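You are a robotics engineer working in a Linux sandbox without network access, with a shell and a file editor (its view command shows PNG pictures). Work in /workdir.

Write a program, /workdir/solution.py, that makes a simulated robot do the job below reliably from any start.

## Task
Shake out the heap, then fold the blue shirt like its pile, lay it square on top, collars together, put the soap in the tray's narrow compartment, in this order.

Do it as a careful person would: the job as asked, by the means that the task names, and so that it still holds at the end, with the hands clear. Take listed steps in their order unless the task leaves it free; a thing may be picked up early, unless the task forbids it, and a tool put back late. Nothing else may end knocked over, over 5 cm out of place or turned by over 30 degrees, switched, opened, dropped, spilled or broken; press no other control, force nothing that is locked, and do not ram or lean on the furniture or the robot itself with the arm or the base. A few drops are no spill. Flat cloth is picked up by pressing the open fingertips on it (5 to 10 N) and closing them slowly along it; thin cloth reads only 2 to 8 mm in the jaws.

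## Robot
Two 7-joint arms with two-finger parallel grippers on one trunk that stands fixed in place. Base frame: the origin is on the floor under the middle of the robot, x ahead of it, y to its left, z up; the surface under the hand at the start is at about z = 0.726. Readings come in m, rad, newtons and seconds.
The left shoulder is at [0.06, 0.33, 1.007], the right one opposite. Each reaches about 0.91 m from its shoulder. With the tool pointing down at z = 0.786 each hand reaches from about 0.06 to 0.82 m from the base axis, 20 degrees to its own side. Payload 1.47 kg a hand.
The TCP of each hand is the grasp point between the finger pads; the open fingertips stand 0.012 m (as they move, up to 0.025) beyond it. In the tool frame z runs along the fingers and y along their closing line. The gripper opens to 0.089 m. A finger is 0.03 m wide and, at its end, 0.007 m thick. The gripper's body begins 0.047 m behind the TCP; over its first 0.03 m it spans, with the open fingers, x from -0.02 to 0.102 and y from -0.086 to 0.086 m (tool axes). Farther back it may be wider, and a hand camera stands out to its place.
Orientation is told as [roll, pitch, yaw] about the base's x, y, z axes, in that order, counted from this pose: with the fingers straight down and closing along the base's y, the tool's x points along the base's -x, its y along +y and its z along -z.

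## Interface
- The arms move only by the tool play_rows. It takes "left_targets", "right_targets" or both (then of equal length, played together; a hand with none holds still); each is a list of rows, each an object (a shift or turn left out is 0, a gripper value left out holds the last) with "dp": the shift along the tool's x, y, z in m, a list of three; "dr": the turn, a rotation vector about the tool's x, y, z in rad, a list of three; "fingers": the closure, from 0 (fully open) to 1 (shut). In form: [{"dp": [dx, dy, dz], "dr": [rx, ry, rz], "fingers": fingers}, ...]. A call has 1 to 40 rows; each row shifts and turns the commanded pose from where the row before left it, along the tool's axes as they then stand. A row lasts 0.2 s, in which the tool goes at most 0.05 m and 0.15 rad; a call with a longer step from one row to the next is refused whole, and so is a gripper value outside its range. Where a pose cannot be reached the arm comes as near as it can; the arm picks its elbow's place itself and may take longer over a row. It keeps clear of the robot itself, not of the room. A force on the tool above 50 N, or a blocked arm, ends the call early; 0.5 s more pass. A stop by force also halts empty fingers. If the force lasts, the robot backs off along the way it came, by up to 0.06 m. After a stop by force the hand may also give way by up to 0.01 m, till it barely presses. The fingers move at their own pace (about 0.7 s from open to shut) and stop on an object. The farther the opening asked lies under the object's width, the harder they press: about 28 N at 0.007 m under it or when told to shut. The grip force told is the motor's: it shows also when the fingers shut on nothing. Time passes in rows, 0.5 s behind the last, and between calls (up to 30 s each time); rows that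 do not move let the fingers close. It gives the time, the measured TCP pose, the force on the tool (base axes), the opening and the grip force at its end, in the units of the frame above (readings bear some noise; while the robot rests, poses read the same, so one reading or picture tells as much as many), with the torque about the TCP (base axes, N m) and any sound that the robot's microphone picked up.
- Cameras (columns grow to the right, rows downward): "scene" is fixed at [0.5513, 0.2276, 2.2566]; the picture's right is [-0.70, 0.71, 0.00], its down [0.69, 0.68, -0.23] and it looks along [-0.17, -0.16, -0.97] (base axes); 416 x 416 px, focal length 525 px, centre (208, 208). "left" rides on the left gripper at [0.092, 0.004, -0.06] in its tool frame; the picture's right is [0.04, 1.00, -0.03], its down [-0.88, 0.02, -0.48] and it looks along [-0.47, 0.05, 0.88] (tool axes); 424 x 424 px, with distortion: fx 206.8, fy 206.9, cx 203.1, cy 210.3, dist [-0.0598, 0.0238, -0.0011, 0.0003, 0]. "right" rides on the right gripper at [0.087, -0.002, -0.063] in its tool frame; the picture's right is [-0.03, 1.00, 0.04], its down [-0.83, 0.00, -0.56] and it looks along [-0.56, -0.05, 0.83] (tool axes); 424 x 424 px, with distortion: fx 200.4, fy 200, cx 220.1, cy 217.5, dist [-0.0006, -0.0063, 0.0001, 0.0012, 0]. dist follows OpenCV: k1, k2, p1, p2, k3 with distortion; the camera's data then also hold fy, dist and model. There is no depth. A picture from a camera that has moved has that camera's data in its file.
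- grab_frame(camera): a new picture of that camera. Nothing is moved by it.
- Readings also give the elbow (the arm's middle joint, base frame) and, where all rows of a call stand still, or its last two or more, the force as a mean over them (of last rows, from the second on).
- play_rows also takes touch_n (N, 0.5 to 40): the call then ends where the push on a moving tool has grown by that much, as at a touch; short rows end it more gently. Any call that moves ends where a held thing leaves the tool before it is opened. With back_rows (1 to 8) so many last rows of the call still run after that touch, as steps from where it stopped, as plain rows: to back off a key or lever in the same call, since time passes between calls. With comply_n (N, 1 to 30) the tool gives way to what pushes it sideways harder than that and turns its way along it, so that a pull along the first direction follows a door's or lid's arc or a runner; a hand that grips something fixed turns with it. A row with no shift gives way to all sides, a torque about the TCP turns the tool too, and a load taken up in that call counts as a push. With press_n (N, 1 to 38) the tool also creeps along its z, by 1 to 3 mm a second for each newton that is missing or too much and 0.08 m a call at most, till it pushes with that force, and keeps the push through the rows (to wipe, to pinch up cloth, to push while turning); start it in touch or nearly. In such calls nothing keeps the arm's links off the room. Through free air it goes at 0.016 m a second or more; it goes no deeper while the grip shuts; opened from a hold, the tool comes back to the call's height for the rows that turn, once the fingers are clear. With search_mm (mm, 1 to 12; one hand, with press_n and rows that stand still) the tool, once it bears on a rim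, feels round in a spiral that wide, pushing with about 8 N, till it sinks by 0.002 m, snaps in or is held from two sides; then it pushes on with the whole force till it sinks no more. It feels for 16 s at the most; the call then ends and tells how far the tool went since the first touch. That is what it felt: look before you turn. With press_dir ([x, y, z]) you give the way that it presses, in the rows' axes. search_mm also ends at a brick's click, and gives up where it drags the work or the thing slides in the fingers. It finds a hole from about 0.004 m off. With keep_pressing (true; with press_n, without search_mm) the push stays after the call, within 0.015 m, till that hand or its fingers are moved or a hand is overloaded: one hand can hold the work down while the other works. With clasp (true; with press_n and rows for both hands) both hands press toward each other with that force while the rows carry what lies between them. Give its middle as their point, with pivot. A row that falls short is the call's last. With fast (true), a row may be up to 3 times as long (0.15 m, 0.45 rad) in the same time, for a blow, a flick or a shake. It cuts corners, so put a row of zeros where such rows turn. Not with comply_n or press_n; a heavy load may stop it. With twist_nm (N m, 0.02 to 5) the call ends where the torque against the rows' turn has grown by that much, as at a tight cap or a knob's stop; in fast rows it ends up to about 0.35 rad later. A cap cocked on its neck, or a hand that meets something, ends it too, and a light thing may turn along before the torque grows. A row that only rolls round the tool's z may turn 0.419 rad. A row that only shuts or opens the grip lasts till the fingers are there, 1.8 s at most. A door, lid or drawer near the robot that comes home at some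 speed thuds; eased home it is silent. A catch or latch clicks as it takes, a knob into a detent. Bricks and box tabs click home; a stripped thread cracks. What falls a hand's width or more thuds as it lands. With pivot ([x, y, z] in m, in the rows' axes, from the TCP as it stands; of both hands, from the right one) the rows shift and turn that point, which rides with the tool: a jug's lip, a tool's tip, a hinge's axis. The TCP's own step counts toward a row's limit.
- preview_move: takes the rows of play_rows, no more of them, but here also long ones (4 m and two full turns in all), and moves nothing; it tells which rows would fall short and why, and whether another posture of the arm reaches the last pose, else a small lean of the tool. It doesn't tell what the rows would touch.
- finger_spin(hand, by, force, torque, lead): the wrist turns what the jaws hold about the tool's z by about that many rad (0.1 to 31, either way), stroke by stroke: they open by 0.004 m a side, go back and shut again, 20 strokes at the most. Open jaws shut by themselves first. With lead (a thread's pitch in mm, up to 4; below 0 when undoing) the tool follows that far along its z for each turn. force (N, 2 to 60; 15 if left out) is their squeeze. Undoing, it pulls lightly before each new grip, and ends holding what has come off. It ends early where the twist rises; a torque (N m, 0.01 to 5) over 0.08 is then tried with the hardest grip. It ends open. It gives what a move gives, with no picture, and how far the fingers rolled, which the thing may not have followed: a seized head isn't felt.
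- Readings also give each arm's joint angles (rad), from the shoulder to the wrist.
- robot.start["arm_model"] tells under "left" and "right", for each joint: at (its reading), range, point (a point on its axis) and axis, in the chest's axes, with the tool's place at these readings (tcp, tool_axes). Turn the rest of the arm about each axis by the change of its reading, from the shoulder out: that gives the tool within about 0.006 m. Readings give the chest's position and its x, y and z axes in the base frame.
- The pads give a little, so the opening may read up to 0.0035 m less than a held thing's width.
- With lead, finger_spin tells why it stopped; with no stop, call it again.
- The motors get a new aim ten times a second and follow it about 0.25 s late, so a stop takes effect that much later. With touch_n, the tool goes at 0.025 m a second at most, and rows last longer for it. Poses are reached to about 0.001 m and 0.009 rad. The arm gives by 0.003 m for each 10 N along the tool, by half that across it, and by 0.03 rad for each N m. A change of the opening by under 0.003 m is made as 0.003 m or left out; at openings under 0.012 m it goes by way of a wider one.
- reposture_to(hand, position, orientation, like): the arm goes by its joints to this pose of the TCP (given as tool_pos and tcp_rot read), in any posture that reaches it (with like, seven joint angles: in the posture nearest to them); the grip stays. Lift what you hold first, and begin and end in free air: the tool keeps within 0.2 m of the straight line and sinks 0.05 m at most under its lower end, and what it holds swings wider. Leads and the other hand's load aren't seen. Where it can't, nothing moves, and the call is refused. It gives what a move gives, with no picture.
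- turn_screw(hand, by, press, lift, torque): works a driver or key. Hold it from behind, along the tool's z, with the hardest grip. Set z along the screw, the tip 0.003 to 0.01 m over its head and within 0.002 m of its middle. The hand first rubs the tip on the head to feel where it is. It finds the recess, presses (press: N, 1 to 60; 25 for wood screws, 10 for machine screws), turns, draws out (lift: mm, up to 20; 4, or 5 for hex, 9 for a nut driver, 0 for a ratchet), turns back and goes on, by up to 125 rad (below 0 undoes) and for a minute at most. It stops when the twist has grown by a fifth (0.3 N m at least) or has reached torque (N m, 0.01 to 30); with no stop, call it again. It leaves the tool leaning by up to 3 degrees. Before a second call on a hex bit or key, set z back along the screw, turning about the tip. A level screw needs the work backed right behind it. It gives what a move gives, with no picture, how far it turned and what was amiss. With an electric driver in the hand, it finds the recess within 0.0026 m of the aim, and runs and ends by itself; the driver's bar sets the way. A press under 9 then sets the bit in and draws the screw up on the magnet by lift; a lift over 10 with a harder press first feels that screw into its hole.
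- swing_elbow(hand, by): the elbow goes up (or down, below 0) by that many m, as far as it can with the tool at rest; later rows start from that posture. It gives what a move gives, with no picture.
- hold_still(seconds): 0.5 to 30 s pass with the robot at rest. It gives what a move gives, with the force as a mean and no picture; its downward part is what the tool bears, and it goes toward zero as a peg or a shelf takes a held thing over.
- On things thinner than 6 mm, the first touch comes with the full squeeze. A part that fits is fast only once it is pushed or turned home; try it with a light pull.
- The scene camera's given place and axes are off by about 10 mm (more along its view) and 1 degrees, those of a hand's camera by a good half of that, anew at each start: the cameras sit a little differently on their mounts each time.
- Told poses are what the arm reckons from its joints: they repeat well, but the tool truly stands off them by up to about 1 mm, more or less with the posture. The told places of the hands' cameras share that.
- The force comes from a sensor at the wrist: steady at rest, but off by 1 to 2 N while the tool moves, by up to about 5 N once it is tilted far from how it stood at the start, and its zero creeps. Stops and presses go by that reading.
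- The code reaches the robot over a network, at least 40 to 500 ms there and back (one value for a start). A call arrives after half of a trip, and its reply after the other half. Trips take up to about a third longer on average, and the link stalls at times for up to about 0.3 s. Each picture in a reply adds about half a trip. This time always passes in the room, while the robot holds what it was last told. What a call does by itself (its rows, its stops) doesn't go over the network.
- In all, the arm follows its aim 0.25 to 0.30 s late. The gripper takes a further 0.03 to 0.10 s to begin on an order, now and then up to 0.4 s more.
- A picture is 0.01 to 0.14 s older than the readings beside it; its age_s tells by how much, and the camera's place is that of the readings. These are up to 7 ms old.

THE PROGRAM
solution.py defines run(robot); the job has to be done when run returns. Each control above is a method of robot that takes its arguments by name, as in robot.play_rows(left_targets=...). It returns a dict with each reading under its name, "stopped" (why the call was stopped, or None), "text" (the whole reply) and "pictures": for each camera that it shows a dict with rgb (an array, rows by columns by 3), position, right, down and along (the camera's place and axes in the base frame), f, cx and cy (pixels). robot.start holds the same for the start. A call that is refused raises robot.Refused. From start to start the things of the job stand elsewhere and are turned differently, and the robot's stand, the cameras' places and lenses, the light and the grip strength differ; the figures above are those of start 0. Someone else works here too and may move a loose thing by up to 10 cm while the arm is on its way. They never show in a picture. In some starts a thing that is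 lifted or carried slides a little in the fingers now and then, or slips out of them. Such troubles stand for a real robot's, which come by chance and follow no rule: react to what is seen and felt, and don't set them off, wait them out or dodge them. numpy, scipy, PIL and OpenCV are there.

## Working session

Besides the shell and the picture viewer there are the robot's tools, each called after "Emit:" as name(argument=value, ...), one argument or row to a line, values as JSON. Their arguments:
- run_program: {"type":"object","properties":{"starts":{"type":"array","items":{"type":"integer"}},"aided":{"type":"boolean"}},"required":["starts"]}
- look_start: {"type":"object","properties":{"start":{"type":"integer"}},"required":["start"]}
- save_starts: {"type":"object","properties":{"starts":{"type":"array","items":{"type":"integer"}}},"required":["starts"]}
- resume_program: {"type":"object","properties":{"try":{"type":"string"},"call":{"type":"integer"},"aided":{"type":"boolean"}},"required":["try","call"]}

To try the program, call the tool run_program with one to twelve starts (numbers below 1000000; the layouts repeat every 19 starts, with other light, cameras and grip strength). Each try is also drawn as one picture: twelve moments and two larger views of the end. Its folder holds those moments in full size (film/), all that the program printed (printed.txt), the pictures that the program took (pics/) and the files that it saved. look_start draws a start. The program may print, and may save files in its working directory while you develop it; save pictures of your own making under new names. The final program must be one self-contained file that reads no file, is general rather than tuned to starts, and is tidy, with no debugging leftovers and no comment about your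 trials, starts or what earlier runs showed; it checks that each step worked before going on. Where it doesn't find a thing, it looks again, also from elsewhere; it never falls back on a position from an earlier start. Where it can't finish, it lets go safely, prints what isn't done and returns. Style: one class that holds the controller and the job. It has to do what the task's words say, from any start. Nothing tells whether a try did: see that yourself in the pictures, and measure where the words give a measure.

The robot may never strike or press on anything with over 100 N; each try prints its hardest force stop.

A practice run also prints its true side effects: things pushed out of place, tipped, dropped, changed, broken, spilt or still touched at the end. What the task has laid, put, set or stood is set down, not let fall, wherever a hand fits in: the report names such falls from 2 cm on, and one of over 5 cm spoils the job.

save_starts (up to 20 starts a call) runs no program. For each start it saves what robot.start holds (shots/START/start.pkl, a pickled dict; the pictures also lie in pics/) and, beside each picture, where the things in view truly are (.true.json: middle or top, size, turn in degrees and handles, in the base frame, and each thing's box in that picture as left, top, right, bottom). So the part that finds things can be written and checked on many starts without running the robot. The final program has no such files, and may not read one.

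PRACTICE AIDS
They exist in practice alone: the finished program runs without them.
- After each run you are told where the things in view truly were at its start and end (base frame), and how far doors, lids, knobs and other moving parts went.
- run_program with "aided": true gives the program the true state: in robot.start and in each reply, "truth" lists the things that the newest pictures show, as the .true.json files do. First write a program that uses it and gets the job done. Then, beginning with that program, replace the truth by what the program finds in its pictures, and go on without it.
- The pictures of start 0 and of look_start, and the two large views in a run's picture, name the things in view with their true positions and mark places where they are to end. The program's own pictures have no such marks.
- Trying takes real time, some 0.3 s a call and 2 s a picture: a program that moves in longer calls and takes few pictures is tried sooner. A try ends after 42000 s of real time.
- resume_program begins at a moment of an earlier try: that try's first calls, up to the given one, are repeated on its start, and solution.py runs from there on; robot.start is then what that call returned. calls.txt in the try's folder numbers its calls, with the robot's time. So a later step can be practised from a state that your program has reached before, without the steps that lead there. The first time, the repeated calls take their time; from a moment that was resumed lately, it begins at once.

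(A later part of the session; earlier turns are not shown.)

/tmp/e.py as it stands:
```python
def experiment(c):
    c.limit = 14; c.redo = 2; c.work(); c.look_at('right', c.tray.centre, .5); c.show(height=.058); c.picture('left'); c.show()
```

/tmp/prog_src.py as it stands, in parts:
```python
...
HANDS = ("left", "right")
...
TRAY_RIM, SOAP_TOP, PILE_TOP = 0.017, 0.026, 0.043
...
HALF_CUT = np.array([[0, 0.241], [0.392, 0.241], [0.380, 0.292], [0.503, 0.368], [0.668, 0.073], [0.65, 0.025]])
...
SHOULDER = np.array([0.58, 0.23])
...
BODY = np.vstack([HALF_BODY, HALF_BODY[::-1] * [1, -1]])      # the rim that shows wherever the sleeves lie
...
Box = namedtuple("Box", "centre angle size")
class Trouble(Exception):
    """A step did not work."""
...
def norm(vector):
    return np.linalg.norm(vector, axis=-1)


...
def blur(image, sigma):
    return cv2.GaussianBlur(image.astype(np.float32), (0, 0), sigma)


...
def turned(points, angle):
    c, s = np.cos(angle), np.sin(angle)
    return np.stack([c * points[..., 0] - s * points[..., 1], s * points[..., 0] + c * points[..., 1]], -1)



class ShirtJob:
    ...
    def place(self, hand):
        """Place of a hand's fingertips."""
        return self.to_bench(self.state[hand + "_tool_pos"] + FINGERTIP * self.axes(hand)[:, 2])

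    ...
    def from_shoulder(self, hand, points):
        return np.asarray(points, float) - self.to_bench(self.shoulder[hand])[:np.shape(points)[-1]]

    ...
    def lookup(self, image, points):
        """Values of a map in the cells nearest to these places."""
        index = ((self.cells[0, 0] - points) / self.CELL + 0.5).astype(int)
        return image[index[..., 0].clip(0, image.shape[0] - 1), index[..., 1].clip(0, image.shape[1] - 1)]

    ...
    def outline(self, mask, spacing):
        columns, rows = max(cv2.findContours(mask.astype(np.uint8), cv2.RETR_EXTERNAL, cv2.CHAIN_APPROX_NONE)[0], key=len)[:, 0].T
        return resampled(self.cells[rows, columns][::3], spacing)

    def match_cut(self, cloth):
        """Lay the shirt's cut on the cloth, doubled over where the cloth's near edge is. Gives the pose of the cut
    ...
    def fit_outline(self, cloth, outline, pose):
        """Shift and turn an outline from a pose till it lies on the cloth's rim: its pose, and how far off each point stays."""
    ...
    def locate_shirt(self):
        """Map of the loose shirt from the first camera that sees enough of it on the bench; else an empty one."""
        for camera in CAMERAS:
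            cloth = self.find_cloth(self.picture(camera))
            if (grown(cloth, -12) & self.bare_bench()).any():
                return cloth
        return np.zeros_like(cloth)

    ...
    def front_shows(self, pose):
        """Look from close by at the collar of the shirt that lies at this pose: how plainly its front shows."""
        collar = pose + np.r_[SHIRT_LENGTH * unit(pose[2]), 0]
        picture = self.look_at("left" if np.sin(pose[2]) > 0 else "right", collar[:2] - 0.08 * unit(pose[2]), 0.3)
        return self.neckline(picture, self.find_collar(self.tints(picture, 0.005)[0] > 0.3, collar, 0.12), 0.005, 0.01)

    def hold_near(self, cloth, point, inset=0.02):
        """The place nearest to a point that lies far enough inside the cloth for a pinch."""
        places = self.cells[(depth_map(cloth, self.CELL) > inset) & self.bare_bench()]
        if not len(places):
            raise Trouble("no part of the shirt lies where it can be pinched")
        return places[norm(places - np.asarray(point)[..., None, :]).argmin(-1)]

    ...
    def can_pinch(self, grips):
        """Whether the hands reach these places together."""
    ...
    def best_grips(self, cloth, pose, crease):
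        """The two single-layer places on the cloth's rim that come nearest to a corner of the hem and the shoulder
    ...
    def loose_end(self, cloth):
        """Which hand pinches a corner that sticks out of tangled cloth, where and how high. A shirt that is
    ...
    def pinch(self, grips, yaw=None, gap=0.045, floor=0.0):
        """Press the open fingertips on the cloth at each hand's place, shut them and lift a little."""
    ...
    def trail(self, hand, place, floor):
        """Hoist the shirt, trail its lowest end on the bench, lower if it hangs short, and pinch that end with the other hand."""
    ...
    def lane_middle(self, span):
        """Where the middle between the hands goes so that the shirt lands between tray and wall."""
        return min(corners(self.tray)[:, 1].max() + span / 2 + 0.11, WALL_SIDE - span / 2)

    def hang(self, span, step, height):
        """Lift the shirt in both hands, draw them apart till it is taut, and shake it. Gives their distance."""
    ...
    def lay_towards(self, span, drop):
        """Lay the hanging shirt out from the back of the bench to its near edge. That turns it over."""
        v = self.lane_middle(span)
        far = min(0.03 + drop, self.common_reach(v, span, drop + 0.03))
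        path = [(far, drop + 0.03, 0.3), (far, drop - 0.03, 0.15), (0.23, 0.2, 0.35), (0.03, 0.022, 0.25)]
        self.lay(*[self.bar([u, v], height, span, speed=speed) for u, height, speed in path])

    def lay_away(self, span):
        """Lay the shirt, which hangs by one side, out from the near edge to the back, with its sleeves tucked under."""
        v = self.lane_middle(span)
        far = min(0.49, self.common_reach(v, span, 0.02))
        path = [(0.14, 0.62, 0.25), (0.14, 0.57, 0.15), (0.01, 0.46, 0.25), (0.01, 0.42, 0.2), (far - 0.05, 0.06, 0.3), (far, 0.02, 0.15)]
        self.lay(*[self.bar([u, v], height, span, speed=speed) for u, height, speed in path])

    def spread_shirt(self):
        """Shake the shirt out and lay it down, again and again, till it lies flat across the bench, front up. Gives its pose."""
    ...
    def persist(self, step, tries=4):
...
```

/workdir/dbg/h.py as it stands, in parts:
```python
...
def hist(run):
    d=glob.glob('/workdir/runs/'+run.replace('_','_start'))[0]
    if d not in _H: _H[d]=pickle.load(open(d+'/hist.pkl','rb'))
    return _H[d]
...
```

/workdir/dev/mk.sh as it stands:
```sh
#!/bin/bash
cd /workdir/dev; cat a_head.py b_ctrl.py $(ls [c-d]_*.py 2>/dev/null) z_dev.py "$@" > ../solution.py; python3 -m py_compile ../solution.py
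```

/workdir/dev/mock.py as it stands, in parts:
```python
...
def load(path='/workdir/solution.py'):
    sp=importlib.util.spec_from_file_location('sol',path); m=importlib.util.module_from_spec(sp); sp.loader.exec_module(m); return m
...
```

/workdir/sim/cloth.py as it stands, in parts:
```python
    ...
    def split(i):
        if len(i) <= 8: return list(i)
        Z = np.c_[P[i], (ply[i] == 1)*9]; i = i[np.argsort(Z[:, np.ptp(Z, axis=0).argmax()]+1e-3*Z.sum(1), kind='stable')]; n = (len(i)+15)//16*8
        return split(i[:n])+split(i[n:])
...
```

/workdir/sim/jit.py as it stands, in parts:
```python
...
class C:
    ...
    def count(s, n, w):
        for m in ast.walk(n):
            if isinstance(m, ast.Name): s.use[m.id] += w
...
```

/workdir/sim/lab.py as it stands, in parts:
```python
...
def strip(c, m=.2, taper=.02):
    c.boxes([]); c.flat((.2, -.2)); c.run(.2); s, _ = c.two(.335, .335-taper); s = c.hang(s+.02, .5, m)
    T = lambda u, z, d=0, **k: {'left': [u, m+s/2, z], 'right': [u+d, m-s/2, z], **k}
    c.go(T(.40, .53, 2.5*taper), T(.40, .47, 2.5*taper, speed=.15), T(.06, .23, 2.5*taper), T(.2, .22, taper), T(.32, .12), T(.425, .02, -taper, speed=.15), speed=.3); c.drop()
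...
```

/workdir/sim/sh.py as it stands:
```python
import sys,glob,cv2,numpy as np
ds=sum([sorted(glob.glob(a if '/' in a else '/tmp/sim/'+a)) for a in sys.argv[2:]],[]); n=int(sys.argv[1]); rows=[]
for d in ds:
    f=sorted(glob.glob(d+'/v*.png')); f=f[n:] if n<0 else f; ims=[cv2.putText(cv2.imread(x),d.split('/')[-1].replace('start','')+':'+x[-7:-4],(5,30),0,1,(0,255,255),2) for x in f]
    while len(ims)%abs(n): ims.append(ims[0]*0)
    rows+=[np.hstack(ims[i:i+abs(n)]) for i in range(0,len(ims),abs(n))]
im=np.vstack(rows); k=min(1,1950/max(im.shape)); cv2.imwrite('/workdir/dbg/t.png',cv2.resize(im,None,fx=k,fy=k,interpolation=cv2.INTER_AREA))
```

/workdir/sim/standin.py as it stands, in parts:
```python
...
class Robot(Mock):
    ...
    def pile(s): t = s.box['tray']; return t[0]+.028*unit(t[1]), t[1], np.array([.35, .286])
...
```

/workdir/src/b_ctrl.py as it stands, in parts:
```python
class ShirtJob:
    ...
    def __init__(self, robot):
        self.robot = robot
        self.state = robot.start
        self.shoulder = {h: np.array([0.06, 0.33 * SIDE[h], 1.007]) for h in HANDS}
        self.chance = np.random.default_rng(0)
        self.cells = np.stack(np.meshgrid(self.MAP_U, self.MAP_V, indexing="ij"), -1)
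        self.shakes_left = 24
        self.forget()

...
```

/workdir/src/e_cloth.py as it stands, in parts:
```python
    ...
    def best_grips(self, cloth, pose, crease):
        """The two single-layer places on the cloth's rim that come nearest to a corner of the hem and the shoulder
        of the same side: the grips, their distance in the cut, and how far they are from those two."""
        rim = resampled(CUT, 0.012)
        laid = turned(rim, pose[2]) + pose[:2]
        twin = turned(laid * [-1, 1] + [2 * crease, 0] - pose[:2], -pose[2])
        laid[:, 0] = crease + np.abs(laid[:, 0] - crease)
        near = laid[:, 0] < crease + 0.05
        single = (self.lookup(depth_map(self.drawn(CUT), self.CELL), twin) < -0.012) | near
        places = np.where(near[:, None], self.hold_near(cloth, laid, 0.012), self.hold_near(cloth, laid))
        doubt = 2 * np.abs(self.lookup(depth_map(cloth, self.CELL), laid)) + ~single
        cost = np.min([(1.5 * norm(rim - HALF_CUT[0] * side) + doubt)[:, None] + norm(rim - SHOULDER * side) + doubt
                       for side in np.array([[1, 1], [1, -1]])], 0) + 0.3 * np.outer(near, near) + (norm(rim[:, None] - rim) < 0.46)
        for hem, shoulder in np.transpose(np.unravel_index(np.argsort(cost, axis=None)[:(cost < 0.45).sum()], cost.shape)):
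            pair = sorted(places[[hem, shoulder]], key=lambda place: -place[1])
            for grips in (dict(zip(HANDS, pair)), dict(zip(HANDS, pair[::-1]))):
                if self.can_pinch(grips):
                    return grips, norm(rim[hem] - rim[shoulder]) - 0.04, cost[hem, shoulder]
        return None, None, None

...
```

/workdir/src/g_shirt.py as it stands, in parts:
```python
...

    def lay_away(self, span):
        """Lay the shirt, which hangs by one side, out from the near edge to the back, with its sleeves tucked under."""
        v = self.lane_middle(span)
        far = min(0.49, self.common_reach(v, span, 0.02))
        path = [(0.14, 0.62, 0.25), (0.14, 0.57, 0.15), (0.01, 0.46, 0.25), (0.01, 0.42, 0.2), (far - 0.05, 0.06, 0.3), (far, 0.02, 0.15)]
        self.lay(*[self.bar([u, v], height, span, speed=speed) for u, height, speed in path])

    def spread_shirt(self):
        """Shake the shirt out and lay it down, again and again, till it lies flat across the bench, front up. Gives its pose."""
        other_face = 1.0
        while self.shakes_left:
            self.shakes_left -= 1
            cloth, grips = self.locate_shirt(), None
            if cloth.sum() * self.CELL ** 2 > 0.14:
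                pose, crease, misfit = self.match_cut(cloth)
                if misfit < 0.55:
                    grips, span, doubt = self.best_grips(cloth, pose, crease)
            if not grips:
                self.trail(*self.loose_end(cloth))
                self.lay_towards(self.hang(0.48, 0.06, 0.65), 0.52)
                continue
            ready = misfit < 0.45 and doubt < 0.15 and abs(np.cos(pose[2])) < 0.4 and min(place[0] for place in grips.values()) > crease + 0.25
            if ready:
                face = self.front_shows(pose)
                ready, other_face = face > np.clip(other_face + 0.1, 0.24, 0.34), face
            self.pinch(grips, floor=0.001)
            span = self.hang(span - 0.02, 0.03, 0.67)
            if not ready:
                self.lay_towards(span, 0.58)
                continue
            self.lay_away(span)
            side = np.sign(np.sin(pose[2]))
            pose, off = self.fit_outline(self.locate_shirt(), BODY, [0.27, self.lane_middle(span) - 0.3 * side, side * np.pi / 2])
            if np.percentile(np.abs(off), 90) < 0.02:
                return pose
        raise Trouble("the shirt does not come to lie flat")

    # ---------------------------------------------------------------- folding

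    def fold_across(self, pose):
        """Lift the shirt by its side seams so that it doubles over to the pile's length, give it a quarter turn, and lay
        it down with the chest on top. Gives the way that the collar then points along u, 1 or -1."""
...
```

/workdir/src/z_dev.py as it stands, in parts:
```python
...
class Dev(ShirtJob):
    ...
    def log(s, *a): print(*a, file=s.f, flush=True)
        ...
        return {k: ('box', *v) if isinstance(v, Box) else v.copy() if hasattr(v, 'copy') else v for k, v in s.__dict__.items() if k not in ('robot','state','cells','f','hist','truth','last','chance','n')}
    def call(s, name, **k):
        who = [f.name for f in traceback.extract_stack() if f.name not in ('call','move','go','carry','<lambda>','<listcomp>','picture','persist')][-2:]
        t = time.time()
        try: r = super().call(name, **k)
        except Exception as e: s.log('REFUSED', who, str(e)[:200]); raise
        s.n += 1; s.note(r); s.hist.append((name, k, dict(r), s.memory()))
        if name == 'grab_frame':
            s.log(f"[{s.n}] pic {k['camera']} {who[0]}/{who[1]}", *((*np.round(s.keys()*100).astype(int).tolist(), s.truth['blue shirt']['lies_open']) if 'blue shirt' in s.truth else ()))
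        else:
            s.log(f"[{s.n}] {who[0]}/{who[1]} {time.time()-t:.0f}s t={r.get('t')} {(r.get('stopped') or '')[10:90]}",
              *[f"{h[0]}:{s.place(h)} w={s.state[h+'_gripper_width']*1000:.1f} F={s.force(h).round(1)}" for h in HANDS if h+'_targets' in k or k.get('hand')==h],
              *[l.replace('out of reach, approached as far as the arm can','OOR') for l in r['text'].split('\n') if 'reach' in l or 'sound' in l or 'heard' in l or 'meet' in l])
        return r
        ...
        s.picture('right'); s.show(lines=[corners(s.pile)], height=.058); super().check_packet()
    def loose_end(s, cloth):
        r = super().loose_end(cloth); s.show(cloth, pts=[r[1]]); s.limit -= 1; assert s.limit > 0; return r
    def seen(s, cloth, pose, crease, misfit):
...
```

```bash
cd /workdir; for s in 118 129; do echo == $s; grep -E "FIT|best_grips|NECK|OUTLINE|LET GO|locate_shirt|REFUSED" runs/027_start$s/log.txt | cut -c1-200; done; python3 sim/sh.py 4 'runs/027_start118'
```

```text
== 118
[72] pic left spread_shirt/locate_shirt [15, 9, 0] [26, 12, 1] [22, 3, 0] [17, 16, 0] [33, 5, 1] 0.13
[95] pic left spread_shirt/locate_shirt [52, 31, 0] [46, -17, 0] [5, -17, 0] [5, 46, 0] [21, 14, 1] 0.67
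FIT [0.498 0.068 3.039] 0.034 0.28
   best_grips ({'left': ([0.476, 0.02 ]), 'right': ([ 0.146, -0.112])}, (0.5550369341196258), (0.40536075118135373))
[112] pic left spread_shirt/locate_shirt [27, 44, 0] [16, 41, 0] [7, -13, 1] [49, 9, 0] [17, -13, 0] 0.71
FIT [0.04  0.508 4.93 ] -0.018 0.50
   best_grips ({'left': ([0.28 , 0.414]), 'right': ([0.38 , 0.006])}, (0.4307473691262608), (0.22173675374887494))
[129] pic left spread_shirt/locate_shirt [3, 39, 0] [37, 41, 0] [50, -8, 0] [14, -11, 1] [19, -22, 0] 0.81
FIT [0.193 0.416 4.721] -0.006 0.29
   best_grips ({'left': ([0.394, 0.4  ]), 'right': ([ 0.422, -0.152])}, (0.5387324382741878), (0.05895253857660061))
NECK 0.18 False
[145] pic left spread_shirt/locate_shirt [38, 42, 0] [3, 43, 0] [13, -11, 0] [52, -2, 0] [20, -19, 0] 0.81
FIT [0.181 0.453 4.729] 0.006 0.31
   best_grips ({'left': ([0.404, 0.408]), 'right': ([ 0.416, -0.112])}, (0.5147362982174541), (0.07578635643623381))
NECK 0.48 True
LET GO stopped in row 2 (left hand): the held thing left the tool; the commanded pose is now the measured one
[156] pic left spread_shirt/locate_shirt [38, 40, 0] [4, 43, 0] [13, -11, 0] [52, -2, 0] [21, -19, 0] 0.79
FIT [0.188 0.453 4.707] 0.006 0.32
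   best_grips ({'left': ([0.414, 0.394]), 'right': ([ 0.408, -0.108])}, (0.5027376699789584), (0.07301115703411012))
NECK 0.61 True
[172] pic left spread_shirt/locate_shirt [46, 37, 0] [11, 40, 0] [-3, -6, -1] [41, -12, 1] [29, -22, 0] 0.84
OUTLINE [ 0.281  0.408 -1.578] [  2  -7  -7 -11 -16 -18 -18 -24  -7  -3  -3  -5  -5  -7  -6  -4  -4  -2  -1  -3  -8 -21 -24 -25 -42 -26 -22 -18 -15 -10 -11 -19  -9  -5  -3   0   0  -3  -6  -6  -6  -3 
[173] pic left spread_shirt/locate_shirt [46, 37, 0] [11, 40, 0] [-3, -6, -1] [41, -12, 1] [29, -22, 0] 0.84
FIT [0.288 0.406 4.594] 0.042 0.42
   best_grips ({'left': ([0.494, 0.36 ]), 'right': ([ 0.442, -0.172])}, (0.5386866925566238), (0.025764938414720343))
NECK 0.17 True
[190] pic left spread_shirt/locate_shirt [0, 39, 1] [31, 40, 0] [44, -9, 0] [20, -7, 1] [10, -20, 0] 0.68
FIT [0.14  0.422 4.646] -0.004 0.30
   best_grips ({'left': ([0.356, 0.392]), 'right': ([ 0.326, -0.154])}, (0.5386866925566238), (0.020964938652393864))
NECK 0.22 False
[207] pic left spread_shirt/locate_shirt [35, 44, 0] [2, 43, 0] [11, -12, 0] [52, -1, 0] [21, -19, 0] 0.78
FIT [0.174 0.447 4.689] -0.002 0.37
   best_grips ({'left': ([0.4, 0.4]), 'right': ([ 0.384, -0.12 ])}, (0.5147362982174541), (0.0470111571197918))
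NECK 0.34 True
[226] pic left spread_shirt/locate_shirt [44, 42, 0] [11, 40, 1] [-1, -6, 1] [38, -10, 0] [32, -20, 0] 0.83
OUTLINE [ 0.271  0.425 -1.492] [  0  -2   1  -4 -10  -7  -9  -9   3   4  -1  -3  -6  -8  -9  -9 -10 -15 -19 -21   9   0 -10 -18 -36 -27 -22 -21 -20 -18  15 -17 -19 -16 -13 -11  -7  -6  -2   0   2   6 
[227] pic left spread_shirt/locate_shirt [44, 42, 0] [11, 40, 1] [-1, -6, 1] [38, -10, 0] [32, -20, 0] 0.83
FIT [0.272 0.425 4.725] 0.042 0.41
   best_grips ({'left': ([0.494, 0.412]), 'right': ([ 0.516, -0.144])}, (0.5270996889534506), (0.04060724787244793))
NECK 0.58 True
[244] pic left spread_shirt/locate_shirt [45, 43, 0] [12, 42, 1] [-2, -4, -2] [37, -10, 0] [29, -19, 0] 0.84
OUTLINE [ 0.274  0.43  -1.526] [ -3  -2  -1   0   1   0  -7  -5   6   2  -4  -5  -5  -6  -9 -13 -16 -18 -21 -20  12   3  -4 -12 -23 -27 -19 -20 -18 -15  16 -12 -15 -13 -10  -8  -6  -4  -3  -3  -1  -1 
[257] pic left side_fold_line/locate_shirt [31, 43, 0] [30, 10, 1] [26, 8, 1] [27, 41, 0] [37, 23, 0] 0.39
LET GO the doubled shirt does not lie square
[260] pic left spread_shirt/locate_shirt [31, 43, 0] [30, 10, 1] [26, 8, 1] [27, 41, 0] [37, 23, 0] 0.39
[281] pic left spread_shirt/locate_shirt [8, 45, 3] [35, 26, 0] [3, -13, 1] [7, 40, 3] [11, 21, 2] 0.44
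FIT [-0.275  0.395  5.488] -0.018 0.51
   best_grips ({'left': ([0.378, 0.23 ]), 'right': ([ 0.03 , -0.144])}, (0.5398967020049438), (0.0955760477142328))
[295] pic left spread_shirt/locate_shirt [36, 45, 0] [3, 41, 1] [4, -13, 3] [49, 6, 0] [35, -13, 0] 0.78
FIT [0.162 0.44  4.857] 0.012 0.54
   best_grips ({'left': ([0.402, 0.418]), 'right': ([ 0.462, -0.086])}, (0.5027376699789584), (0.07061115738577753))
[311] pic left spread_shirt/locate_shirt [0, 47, 0] [33, 43, 0] [41, -5, 1] [22, -3, 2] [7, -17, 0] 0.67
FIT [0.165 0.453 4.544] -0.002 0.28
== 129
[70] pic left spread_shirt/locate_shirt [14, 9, 0] [27, 9, 0] [22, -6, 1] [17, 15, 0] [35, 6, 0] 0.13
LET GO stopped in row 8 (left hand): the held thing left the tool; the commanded pose is now the measured one
[91] pic left spread_shirt/locate_shirt [17, 25, 0] [21, 16, 8] [17, 17, 0] [30, 6, 0] [28, 0, 1] 0.18
[115] pic left spread_shirt/locate_shirt [5, 51, 0] [27, 40, 0] [29, -8, 0] [28, 8, 0] [4, -20, 2] 0.53
FIT [-0.057 -0.177  1.51 ] -0.010 0.39
   best_grips ({'left': ([0.224, 0.398]), 'right': ([ 0.256, -0.08 ])}, (0.4787406038884539), (0.1138111563307753))
[130] pic left spread_shirt/locate_shirt [15, 49, 0] [7, 40, 2] [6, -13, 2] [53, 21, 1] [31, -10, 0] 0.71
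FIT [-0.021  0.46   5.247] 0.002 0.41
   best_grips ({'left': ([0.226, 0.474]), 'right': ([0.464, 0.088])}, (0.4427455516989375), (0.18058635814688712))
[147] pic left spread_shirt/locate_shirt [5, 45, 0] [28, 42, 0] [51, 4, 1] [13, -7, 3] [20, -18, 1] 0.72
FIT [0.088 0.462 4.875] -0.018 0.47
   best_grips ({'left': ([0.338, 0.39 ]), 'right': ([ 0.4  , -0.058])}, (0.45474382242826134), (0.1521863576529136))
[165] pic left spread_shirt/locate_shirt [26, 46, 0] [3, 44, 1] [14, -9, 1] [50, 6, 0] [19, -15, 0] 0.7
FIT [0.058 0.479 4.924] -0.006 0.45
   best_grips ({'left': ([0.312, 0.428]), 'right': ([ 0.396, -0.02 ])}, (0.45474382242826134), (0.13701115711979178))
NECK 0.61 True
[183] pic left spread_shirt/locate_shirt [45, 44, 0] [19, 41, 1] [-4, 5, -3] [44, -13, 0] [25, -17, 0] 0.78
OUTLINE [ 0.313  0.44  -1.603] [-17 -13  -9  -5   1   0   1   3   8   7 -14 -28 -31 -36 -43 -44 -43 -39 -37 -34  -7 -15 -22 -31 -41 -59 -37 -20 -27 -30  47  21  -5 -31 -35 -30 -26 -22 -17 -13  -9 -27 
[184] pic left spread_shirt/locate_shirt [45, 44, 0] [19, 41, 1] [-4, 5, -3] [44, -13, 0] [25, -17, 0] 0.78
FIT [ 0.29  -0.178  1.664] 0.076 0.52
   best_grips ({'left': ([0.466, 0.416]), 'right': ([ 0.512, -0.138])}, (0.5374884578350875), (0.04028362371439055))
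[199] pic left spread_shirt/locate_shirt [2, 42, 1] [22, 42, 0] [48, 5, 1] [5, -13, 1] [20, -18, 0] 0.69
FIT [0.03  0.452 4.954] -0.018 0.44
   best_grips ({'left': ([0.284, 0.396]), 'right': ([ 0.386, -0.044])}, (0.4427455516989375), (0.1678111563307753))
[216] pic left spread_shirt/locate_shirt [28, 46, 0] [3, 45, 1] [13, -9, 1] [50, 7, 1] [20, -15, 0] 0.71
FIT [0.084 0.489 4.889] -0.008 0.47
   best_grips ({'left': ([0.332, 0.424]), 'right': ([ 0.402, -0.022])}, (0.45474382242826134), (0.1490111576897612))
[232] pic left spread_shirt/locate_shirt [3, 44, 0] [28, 41, 0] [51, 2, 1] [12, -10, 2] [20, -19, 0] 0.72
FIT [0.107 0.459 4.835] -0.010 0.44
   best_grips ({'left': ([0.356, 0.394]), 'right': ([ 0.402, -0.078])}, (0.4667421750523065), (0.14541115790806325))
NECK 0.17 False
[250] pic left spread_shirt/locate_shirt [29, 45, 0] [4, 44, 1] [14, -9, 1] [50, 4, 1] [19, -16, 0] 0.73
FIT [0.098 0.479 4.84 ] -0.014 0.43
   best_grips ({'left': ([0.334, 0.424]), 'right': ([ 0.39 , -0.046])}, (0.4787406038884539), (0.11779875689200668))
NECK 0.68 True
[267] pic left spread_shirt/locate_shirt [46, 44, 0] [19, 41, 1] [-4, 2, -2] [45, -11, 0] [27, -18, 0] 0.79
OUTLINE [ 0.316  0.44  -1.628] [-10  -5   0   5   9   2  -3  -6   3  -2 -19 -35 -46 -51 -47 -43 -37 -30 -26 -24  -6 -11 -16 -23 -27 -35 -15 -20 -18 -17  25  -2 -31 -50 -43 -37 -34 -28 -20 -14 -13 -31 
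[268] pic left spread_shirt/locate_shirt [46, 44, 0] [19, 41, 1] [-4, 2, -2] [45, -11, 0] [27, -18, 0] 0.79
FIT [ 0.294 -0.181  1.669] 0.086 0.50
   best_grips ({'left': ([0.464, 0.414]), 'right': ([ 0.516, -0.13 ])}, (0.5374884578350875), (0.053046422176453625))
[281] pic left spread_shirt/locate_shirt [3, 43, 1] [23, 44, 0] [51, 6, 1] [3, -13, 1] [21, -17, 0] 0.7
FIT [0.061 0.465 4.935] -0.014 0.41
   best_grips ({'left': ([0.312, 0.428]), 'right': ([ 0.408, -0.04 ])}, (0.4667421750523065), (0.13499875685400875))
NECK 0.12 False
[300] pic left spread_shirt/locate_shirt [31, 47, 0] [4, 44, 1] [14, -8, 1] [50, 7, 0] [20, -14, 0] 0.72
FIT [0.101 0.494 4.85 ] 0.001 0.47
```

View /workdir/dbg/t.png

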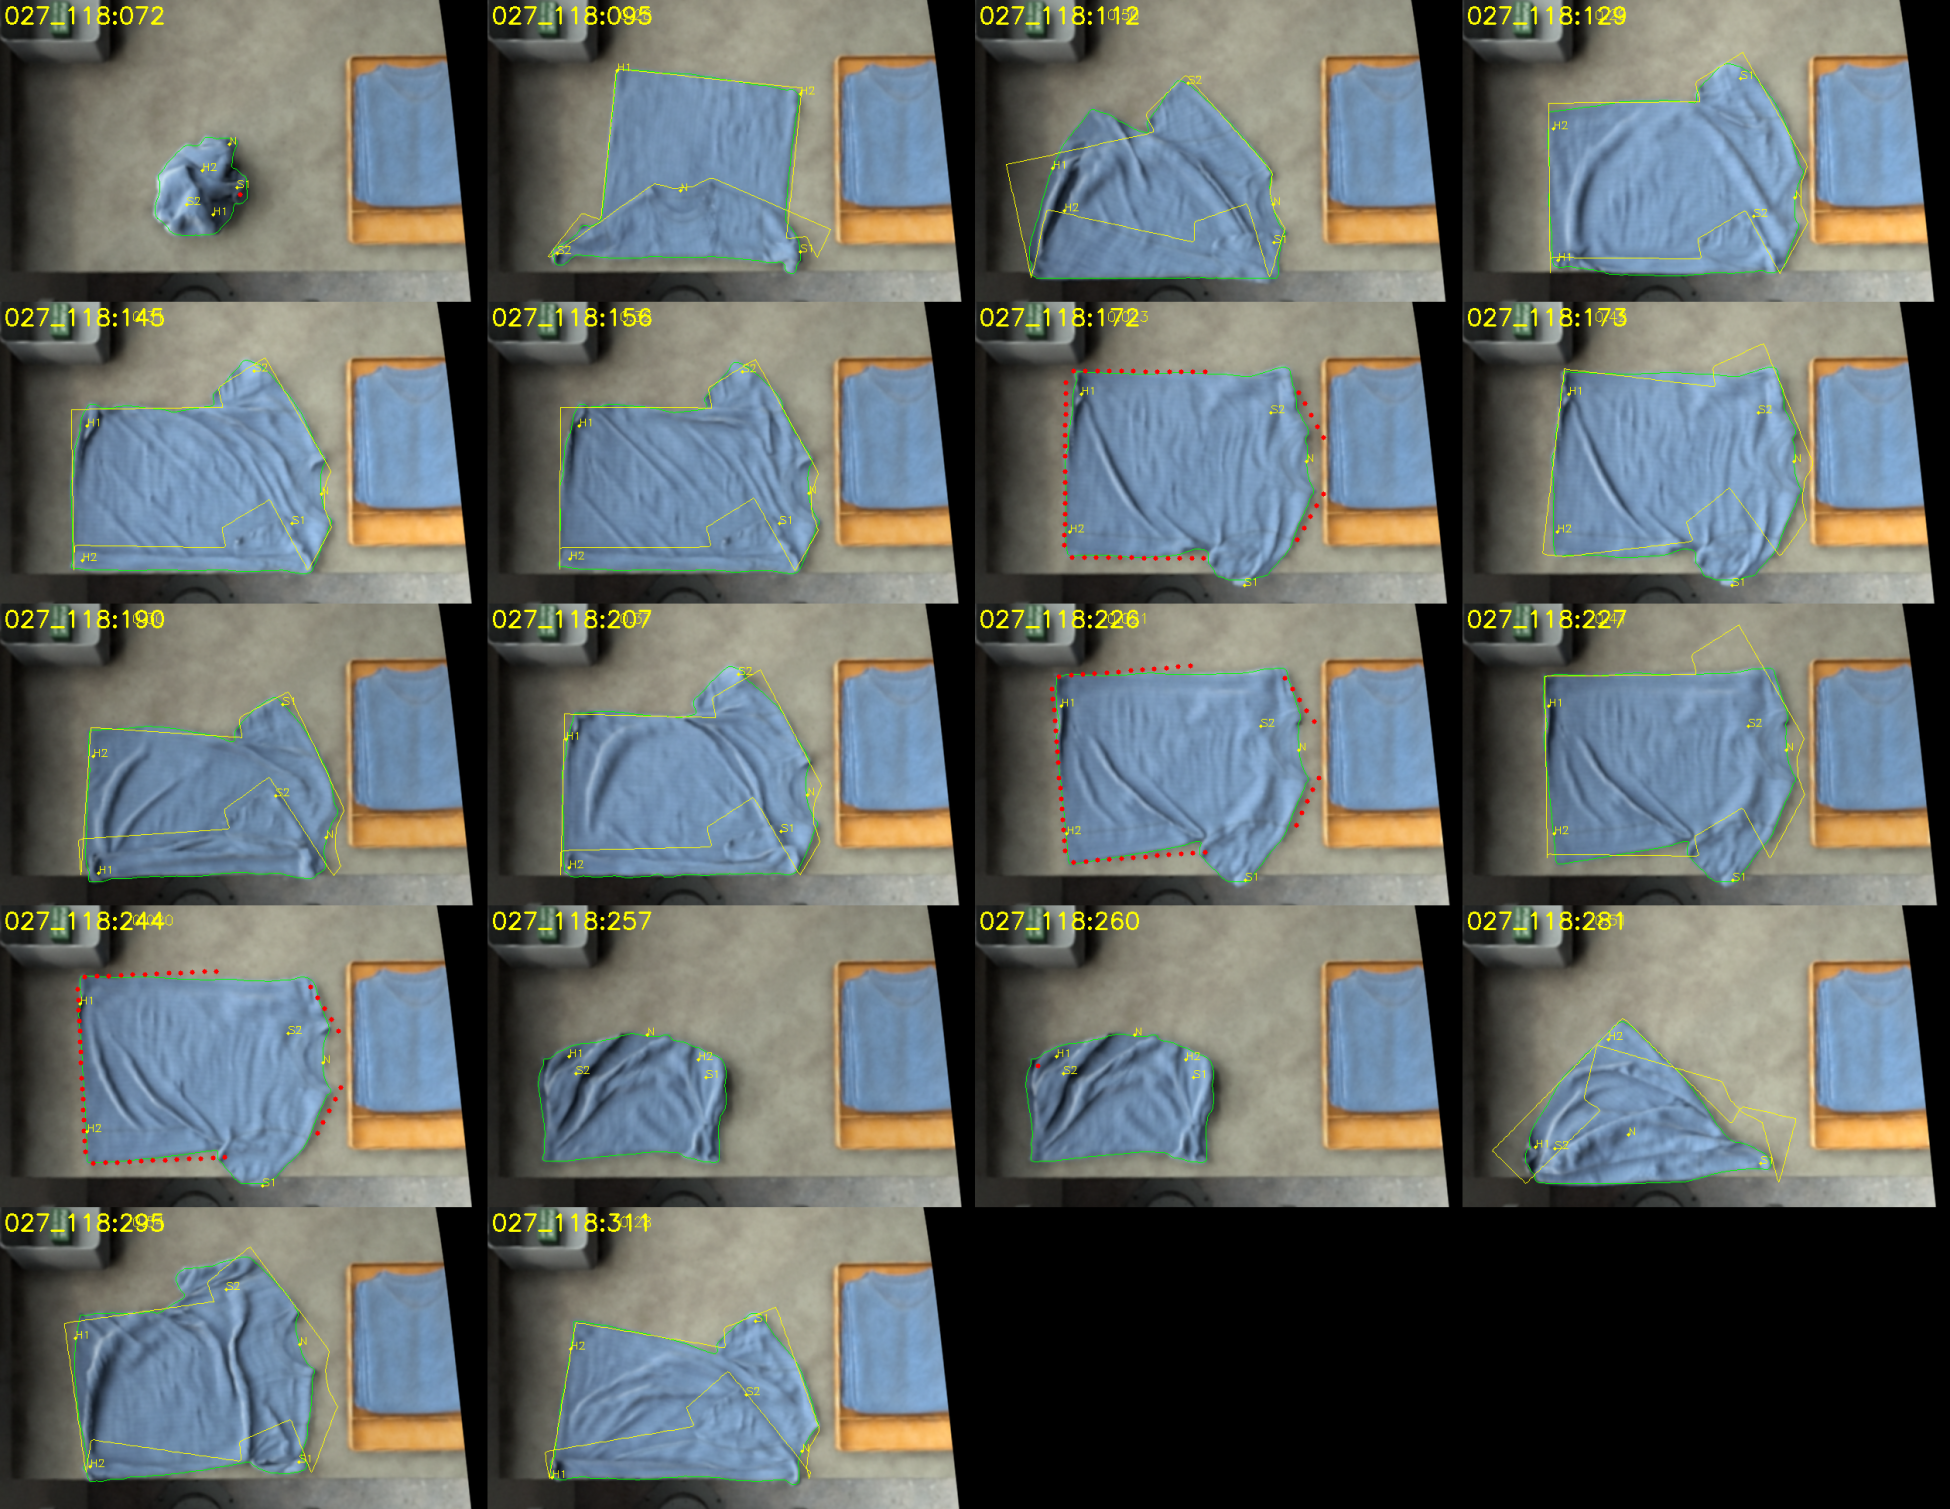

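```bash
cd /workdir; sed -n 168,176p runs/027_start118/calls.txt | cut -c1-150; sed -n 180,186p runs/027_start129/calls.txt | cut -c1-150; cat ed; cat src/mk.sh; cat dbg/h.py; cd dbg; python3 stages.py 027 | cut -c1-220
```

```text
168 348.4 s play_rows
169 351.1 s play_rows
170 353.3 s reposture_to
171 355.7 s reposture_to
172 355.9 s grab_frame
173 356.4 s grab_frame
174 360.3 s reposture_to
175 360.5 s grab_frame
176 363.0 s reposture_to
180 347.7 s play_rows
181 349.8 s reposture_to
182 352.9 s reposture_to
183 353.0 s grab_frame
184 353.2 s grab_frame
185 356.7 s reposture_to
186 359.9 s reposture_to
#!/bin/bash
cd /workdir; (echo "from dbg.ed import *"; cat) | tee /tmp/last_ed.py | python3 - && src/mk.sh /tmp/e.py
#!/bin/bash
cd /workdir/src; cat [a-x]_*.py z_dev.py "$@" > ../solution.py; python3 -m py_compile ../solution.py
from prog import *
_H={}
def hist(run):
    d=glob.glob('/workdir/runs/'+run.replace('_','_start'))[0]
    if d not in _H: _H[d]=pickle.load(open(d+'/hist.pkl','rb'))
    return _H[d]
def at(run,n):
    H=hist(run); n=n if n>0 else len(H)+n+1; name,k,r,mem=H[n-1]; c=ShirtJob(R([e[2] for e in H[:n] if 'left_tool_pos' in e[2]][-1]))
    c.__dict__.update({k:Box(*v[1:]) if isinstance(v,tuple) and isinstance(v[0],str) else v for k,v in mem.items()})
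    tr={}
    for e in H[:n]:
        for t in e[2].get('truth') or []:
            m=t['name']
            if m!='folded blue shirt' or m not in tr or t['centre'][2]>tr[m]['centre'][2]-.005: tr[m]=t
    return c,(remounted(r['pictures'][k['camera']],c.mount[k['camera']]) if name=='grab_frame' else None),tr
def patch(c,p,centre,half,h,size=480,angle=0):
    o=np.linspace(half,-half,size); g=centre+np.stack(np.meshgrid(o,o,indexing='ij'),-1)@flat_axes(angle)
    return cv2.remap(np.ascontiguousarray(p['rgb'][...,::-1]),project(p,c.to_base(np.dstack([g,np.full(g.shape[:2],h)]))).astype(np.float32),None,cv2.INTER_CUBIC), lambda q: np.int32(np.round(((half-(np.asarray(q)[...,:2]-centre)@flat_axes(angle).T)/(2*half)*(size-1))[...,::-1]))
def packet(run,n,size=620,marks=True):
    c,p,tr=at(run,n); P=tr['folded blue shirt']; a=wrap(np.radians(P['yaw']+90)-c.turn,c.tray.angle,np.pi); b=Box(c.to_bench(P['centre'])[:2],a,np.array([.372,.286]))
    im,f=patch(c,p,b.centre,.25,.058,size,a); S=tr['blue shirt']; loc=lambda q:(c.to_bench(q)[...,:2]-b.centre)@flat_axes(a).T
    if marks:
        for q in resampled(corners(b),.02): cv2.circle(im,f(q).tolist(),1,(0,0,255),-1)
        for q in S['corners']: cv2.circle(im,f(c.to_bench([*q[:2],0])).tolist(),3,(0,255,0),-1)
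        for q in S['own_corners']+[S['neck']]: cv2.circle(im,f(c.to_bench(q)).tolist(),2,(0,255,255),-1)
    cv2.putText(im,f'{run}:{n}',(5,20),0,.6,(0,255,255),2); return im
if __name__=='__main__':
    sheet([packet(a.split(':')[0],int(a.split(':')[1])) for a in sys.argv[2:]],int(sys.argv[1]))
027_120 -1.0 len 0.370 neck err [-0.022  0.006] [0.355 0.277]
027_122 -1.0 len 0.366 neck err [-0.02  -0.002] [0.354 0.278]
027_123 1.0 len 0.360 neck err [-0.023 -0.003] [0.354 0.276]
027_125 -1.0 len 0.368 neck err [-0.021  0.003] [0.35  0.276]
027_126 1.0 len 0.364 neck err [-0.023  0.001] [0.355 0.275]
027_127 1.0 len 0.366 neck err [-0.018 -0.002] [0.352 0.278]
027_128 -1.0 len 0.372 neck err [-0.025 -0.002] [0.353 0.279]
027_130 1.0 len 0.372 neck err [-0.023 -0.005] [0.353 0.276]
027_131 -1.0 len 0.374 neck err [-0.023 -0.001] [0.355 0.28 ]
027_132 1.0 len 0.378 neck err [-0.02  -0.002] [0.356 0.278]
```

```bash
cd /workdir; cat > dbg/seq.py <<'E'
import sys,re,glob
for pat in sys.argv[1:]:
  for d in sorted(glob.glob(f'/workdir/runs/{pat}*/log.txt')):
    out=[]; 
    for l in open(d):
        if 'spread_shirt/locate_shirt' in l and ']' in l and l.count('[')>2: out.append('| o%s'%l.split()[-1])
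        elif 'spread_shirt/locate_shirt' in l: out.append('|')
        elif l.startswith('FIT'): out.append('m'+l.split()[-1])
        elif 'best_grips' in l: out.append('d'+(re.findall(r'\(([\d.]+)\)',l) or ['--'])[-1][:4])
        elif l.startswith('NECK'): out.append('N'+l.split()[1])
        elif l.startswith('OUTLINE'): out.append('AWAY')
        elif l.startswith('LET GO'): out.append('!'+l.split('GO')[1].strip()[:28].replace(' ','_'))
    print(d.split('/')[-2].replace('start',''),*out)
E
python3 dbg/seq.py 024 026 027
```

```text
024_21 | o0.12 | o0.64 m0.18 d0.03 | o0.81 m0.28 d0.04 N0.68 | o0.87 AWAY !the_doubled_shirt_does_not_l | o0.48 m0.37 d0.24 | o0.5 m0.84 !no_part_of_the_shirt_lies_wh | o0.17 !the_shirt's_end_is_not_found | o0.2 | o0.71 m0.27 d0.05 | o0.82 m0.29 d0.06 N0.64 | o0.88 AWAY N0.53
024_28 !stopped_in_row_1_(left_hand) | o0.12 | o0.65 m0.24 d0.04 | o0.85 m0.28 d0.05 N0.17 | o0.83 m0.24 d0.03 N0.63 | o0.89 AWAY N0.77 !stopped_in_row_1_(right_hand
024_29 !the_tray_with_the_pile_is_no !the_tray_with_the_pile_is_no !the_tray_with_the_pile_is_no !the_tray_with_the_pile_is_no
026_114 !stopped_in_row_6_(left_hand) | o0.12 | o0.65 m0.21 d0.04 | o0.76 m0.36 d0.04 N0.69 | o0.88 AWAY N0.59
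026_115 | o0.12 | o0.39 | o0.39 | o0.6 m0.27 d0.10 | o0.81 m0.28 d0.03 N0.17 | o0.83 m0.28 d0.03 N0.63 | o0.88 AWAY N0.65
026_117 | o0.12 | o0.63 m0.24 d0.07 | o0.81 m0.29 d0.06 N0.18 | o0.82 m0.24 d0.03 N0.66 | o0.87 AWAY N0.60
026_119 | o0.12 | o0.64 m0.28 d0.06 | o0.83 m0.28 d0.04 N0.15 | o0.86 m0.27 d0.04 N0.67 | o0.87 AWAY N0.68 !stopped_in_row_4_(left_hand)
026_121 | o0.12 !the_shirt_is_not_in_the_jaws | o0.12 | o0.57 m0.36 d0.07 | o0.82 m0.28 d0.03 N0.13 | o0.8 m0.30 d0.03 N0.63 | o0.88 AWAY N0.56
026_124 !stopped_in_row_4_(left_hand) !stopped_in_row_6_(left_hand) | o0.12 | o0.53 m0.29 d0.05 | o0.84 m0.26 d0.03 N0.18 | o0.84 m0.28 d0.11 N0.64 | o0.84 AWAY N0.78 !stopped_in_row_4_(left_hand) !stopped_in_row_11_(left_hand
027_118 | o0.13 | o0.67 m0.28 d0.40 | o0.71 m0.50 d0.22 | o0.81 m0.29 d0.05 N0.18 | o0.81 m0.31 d0.07 N0.48 !stopped_in_row_2_(left_hand) | o0.79 m0.32 d0.07 N0.61 | o0.84 AWAY | o0.84 m0.42 d0.02 N0.17 | o0.68 m0.30 d0.02 N0.22 | o0.78 m0.37 d0.04 N0.34 | o0.83 AWAY | o0.83 m0.41 d0.04 N0.58 | o0.84 AWAY !the_doubled_shirt_does_not_l | o0.39 | o0.44 m0.51 d0.09 | o0.78 m0.54 d0.07 | o0.67 m0.28
027_120 | o0.12 | o0.64 m0.24 d0.03 | o0.78 m0.41 d0.11 N0.71 | o0.89 AWAY N0.56
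027_122 | o0.12 | o0.66 m0.26 d0.07 | o0.78 m0.33 d0.09 N0.73 | o0.88 AWAY N0.65
027_123 | o0.12 | o0.61 m0.26 d0.06 | o0.86 m0.25 d0.04 N0.13 | o0.85 m0.27 d0.04 N0.64 | o0.9 AWAY N0.78
027_125 | o0.12 | o0.63 m0.27 d0.10 | o0.76 m0.42 d0.11 N0.68 | o0.87 AWAY N0.57 !the_soap_is_not_in_the_jaws
027_126 | o0.15 | o0.64 m0.22 d0.05 | o0.83 m0.28 d0.05 N0.15 | o0.84 m0.28 d0.03 N0.71 | o0.89 AWAY N0.66
027_127 | o0.12 | o0.64 m0.25 d0.06 | o0.86 m0.25 d0.03 N0.22 | o0.85 m0.25 d0.04 N0.67 | o0.9 AWAY !the_folded_shirt_sticks_out_ !the_shirt_is_not_in_the_jaws !stopped_in_row_6_(left_hand) !the_shirt_is_not_in_the_jaws !the_shirt_is_not_in_the_jaws
027_128 | o0.12 | o0.62 m0.22 d0.08 | o0.81 m0.30 d0.05 N0.16 | o0.84 m0.27 d0.04 N0.67 | o0.86 AWAY !the_folded_shirt_sticks_out_ | o0.18 | o0.47 m0.47 d0.20 | o0.75 m0.35 d0.04 N0.16 | o0.81 m0.25 d0.04 N0.11 | o0.81 m0.27 d0.05 N0.69 | o0.88 AWAY N0.59
027_129 | o0.13 !stopped_in_row_8_(left_hand) | o0.18 | o0.53 m0.39 d0.11 | o0.71 m0.41 d0.18 | o0.72 m0.47 d0.15 | o0.7 m0.45 d0.13 N0.61 | o0.78 AWAY | o0.78 m0.52 d0.04 | o0.69 m0.44 d0.16 | o0.71 m0.47 d0.14 | o0.72 m0.44 d0.14 N0.17 | o0.73 m0.43 d0.11 N0.68 | o0.79 AWAY | o0.79 m0.50 d0.05 | o0.7 m0.41 d0.13 N0.12 | o0.72 m0.47
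027_130 | o0.12 | o0.65 m0.27 d0.07 | o0.84 m0.27 d0.04 N0.09 | o0.85 m0.26 d0.03 N0.71 | o0.89 AWAY N0.70
027_131 | o0.12 !the_shirt_is_not_in_the_jaws | o0.12 | o0.64 m0.23 d0.05 | o0.78 m0.28 d0.03 N0.66 | o0.89 AWAY N0.48
027_132 | o0.12 | o0.61 m0.25 d0.15 | o0.79 m0.34 d0.04 N0.13 | o0.85 m0.25 d0.04 N0.66 | o0.9 AWAY N0.63
```

```bash
cd /workdir; cp -r src /tmp/src_027; ./ed <<'E'
put('''    def untangle(self, cloth, pose=None):
        """Hang the shirt by a corner, take its lowest end too, and lay it out. If its pose is known, that corner is
        the far shoulder: the hem then hangs free and loses any twist."""
        shoulder = None if pose is None else max(pose[:2] + turned(SHOULDER * [[1, 1], [1, -1]], pose[2]), key=lambda place: place[0])
        self.trail(*self.loose_end(cloth, shoulder))
        self.lay_towards(self.hang(0.48, 0.06, 0.65), 0.52)
        self.turnovers = 0
''', 'lay_away')
put('''    def spread_shirt(self):
        """Shake the shirt out and lay it down, again and again, till it lies flat across the bench, front up. Gives its pose."""
        other_face = 1.0
        while self.shakes_left:
            self.shakes_left -= 1
            cloth, grips = self.locate_shirt(), None
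            if cloth.sum() * self.CELL ** 2 > 0.14:
                pose, crease, misfit = self.match_cut(cloth)
                if misfit < 0.55:
                    grips, span, doubt = self.best_grips(cloth, pose, crease)
            if not grips:
                self.untangle(cloth)
                continue
            ready = misfit < 0.45 and doubt < 0.15 and abs(np.cos(pose[2])) < 0.4 and min(place[0] for place in grips.values()) > crease + 0.25
            if ready:
                face = self.front_shows(pose)
                ready, other_face = face > np.clip(other_face + 0.1, 0.24, 0.34), face
            if not ready and self.turnovers >= 3:
                self.untangle(cloth, pose)
                continue
            self.pinch(grips, floor=0.001)
            span = self.hang(span - 0.02, 0.03, 0.67)
            if not ready:
                self.lay_towards(span, 0.58)
                self.turnovers += 1
                continue
            self.lay_away(span)
            cloth, side = self.locate_shirt(), np.sign(np.sin(pose[2]))
            pose, off = self.fit_outline(cloth, BODY, [0.27, self.lane_middle(span) - 0.3 * side, side * np.pi / 2])
            if np.percentile(np.abs(off), 90) < 0.02:
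                return pose
            self.untangle(cloth, pose)
        raise Trouble("the shirt does not come to lie flat")
''')
put('''    def loose_end(self, cloth, near=None):
        """Which hand pinches a corner that sticks out of the cloth, where and how high; if a place is given, the corner
        near it. A shirt that is not on the bench is felt for on the pile."""
        if not cloth.any():
            return "right", self.pile.centre, PILE_TOP + 0.006
        rim = self.outline(cloth, 0.01)
        places = self.hold_near(cloth, rim)
        cost = self.lookup(blur(cloth, 18), rim) + 0.22 * (rim[:, 0] < 0.1) + 0.02 * self.chance.normal(size=len(rim))
        if near is not None:
            cost += 3 * norm(rim - near)
        stretch = np.array([norm(self.from_shoulder(h, places)) for h in HANDS])
        for index in np.argsort(cost + (stretch.min(0) - 0.6).clip(0, 0.1)):
            hand = HANDS[stretch[:, index].argmin()]
            if self.can_pinch({hand: places[index]}):
                return hand, places[index], 0.003
        raise Trouble("the shirt is out of reach")
''')
rep("        self.shakes_left = 24\n", "        self.shakes_left, self.turnovers = 24, 0\n")
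rep("(1.5 * norm(rim - HALF_CUT[0] * side) + doubt)", "(norm((rim - HALF_CUT[0] * side) * [1.5, 5]) + doubt)")
rep("""    def loose_end(s, cloth):
        r = super().loose_end(cloth);""", """    def loose_end(s, cloth, *a):
        r = super().loose_end(cloth, *a);""")
rep("    def call(s, name, **k):", """    def restore(s, m): s.__dict__.update({k: Box(*v[1:]) if isinstance(v, tuple) and isinstance(v[0], str) else v for k, v in m.items()})
    def call(s, name, **k):""")
E
grep -E "OUTLINE" runs/02[467]*/log.txt | python3 -c "
import sys,re,numpy as np
for l in sys.stdin:
    a=np.array(re.findall(r'-?\d+',l.split(']',1)[1]),float); print(l[5:18],len(a),np.percentile(abs(a),[50,90]).round(1))"
cat > dbg/mem.py <<'E'
import pickle,sys,base64
# usage: mem.py run:n ...  -> python text that restores by robot time
out={}
for a in sys.argv[1:]:
    r,n=a.split(':'); H=pickle.load(open('/workdir/runs/'+r.replace('_','_start')+'/hist.pkl','rb')); e=H[int(n)-1]; m=H[int(n)][3] if len(H)>int(n) else e[3]
    t=[x[2]['t'] for x in H[:int(n)] if 't' in x[2]][-1]; out[t]=m
print('import base64\nMEM=pickle.loads(base64.b64decode(%r))\ndef resume(c):\n    c.call("hold_still", seconds=0.5); c.restore(MEM[min(MEM,key=lambda t:abs(t-c.state["t"]))])'%base64.b64encode(pickle.dumps(out)).decode())
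E
```

```text
024_start21/l 50 [2.  6.4]
024_start21/l 50 [4.  9.5]
024_start28/l 50 [3. 8.]
026_start114/ 49 [3.  7.4]
026_start115/ 49 [3.  8.2]
026_start117/ 50 [2.  9.1]
026_start119/ 49 [ 9.  13.2]
026_start121/ 50 [3. 8.]
026_start124/ 49 [ 5.  14.2]
027_start118/ 49 [ 6.  22.4]
027_start118/ 49 [ 8.  20.2]
027_start118/ 49 [ 6.  19.2]
027_start120/ 50 [ 3.  10.3]
027_start122/ 49 [ 4.  12.4]
027_start123/ 50 [3.  8.1]
027_start125/ 50 [4.  9.2]
027_start126/ 50 [ 4.  12.1]
027_start127/ 50 [3.  8.2]
027_start128/ 49 [ 2.  10.2]
027_start128/ 50 [3.5 9.3]
027_start129/ 49 [27.  42.2]
027_start129/ 49 [24. 43.]
027_start130/ 50 [2.  9.3]
027_start131/ 50 [ 4. 10.]
027_start132/ 50 [3.  9.1]
```

```bash
cd /workdir; cp /tmp/e.py /tmp/e_whole.py; (python3 dbg/mem.py 027_118:173 027_129:184; cat <<'E'
def experiment(c):
    resume(c); c.limit = 8
    cloth, side = c.locate_shirt(), -1
    pose, off = c.fit_outline(cloth, BODY, [0.27, 0.43, side*np.pi/2])
    c.untangle(cloth, pose)
    c.persist(c.spread_shirt)
E
) > /tmp/e.py; ./ed <<'E'
rep("if np.percentile(np.abs(off), 90) < 0.02:", "if np.percentile(np.abs(off), 90) < 0.017:")
E
```

```text
(no output)
```

Emit:
resume_program(
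  try="027_start129",
  call=184,
  aided=true,
)

```text
start 129: the program ran to its end; ended at 609 s after 132 calls; force stops 1, the hardest at 210 N; side effects: shirt basket hangs over the edge; picture: runs/028_start129/film.png
truly, at the start (base frame, m): blue shirt middle [0.498, -0.016, 0.764], its own corners (two of the hem, then the upper outer ends) [[0.41, -0.032, 0.726], [0.532, -0.028, 0.725], [0.48, -0.176, 0.73], [0.438, 0.034, 0.725]], the middle of its top edge [0.613, -0.063, 0.728], 13% lying open; soap middle [0.388, 0.294, 0.738], turned -168.0 degrees; tray's narrow compartment top [0.341, -0.521, 0.728], turned -94.0 degrees; folded blue shirt middle [0.59, -0.541, 0.758], turned -93.0 degrees; orange van tray middle [0.551, -0.535, 0.734], turned -94.0 degrees; folded blue shirt middle [0.607, -0.539, 0.737], turned -95.0 degrees; washing basket middle [0.706, 0.303, 0.765], turned -2.0 degrees
truly, at the end (base frame, m): blue shirt middle [0.485, 0.054, 0.733], its own corners (two of the hem, then the upper outer ends) [[0.367, 0.448, 0.726], [0.675, 0.239, 0.733], [0.527, -0.267, 0.732], [0.698, 0.142, 0.733]], the middle of its top edge [0.523, -0.191, 0.726], 55% lying open; soap middle [0.946, 0.328, 0.742], turned 177.0 degrees; tray's narrow compartment top [0.341, -0.521, 0.728], turned -94.0 degrees
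truly, parts that move: window sash turns from 0 (shut) to 80 (open) degrees: 0 at the start, 0 to 0 on the way, 0 at the end
```

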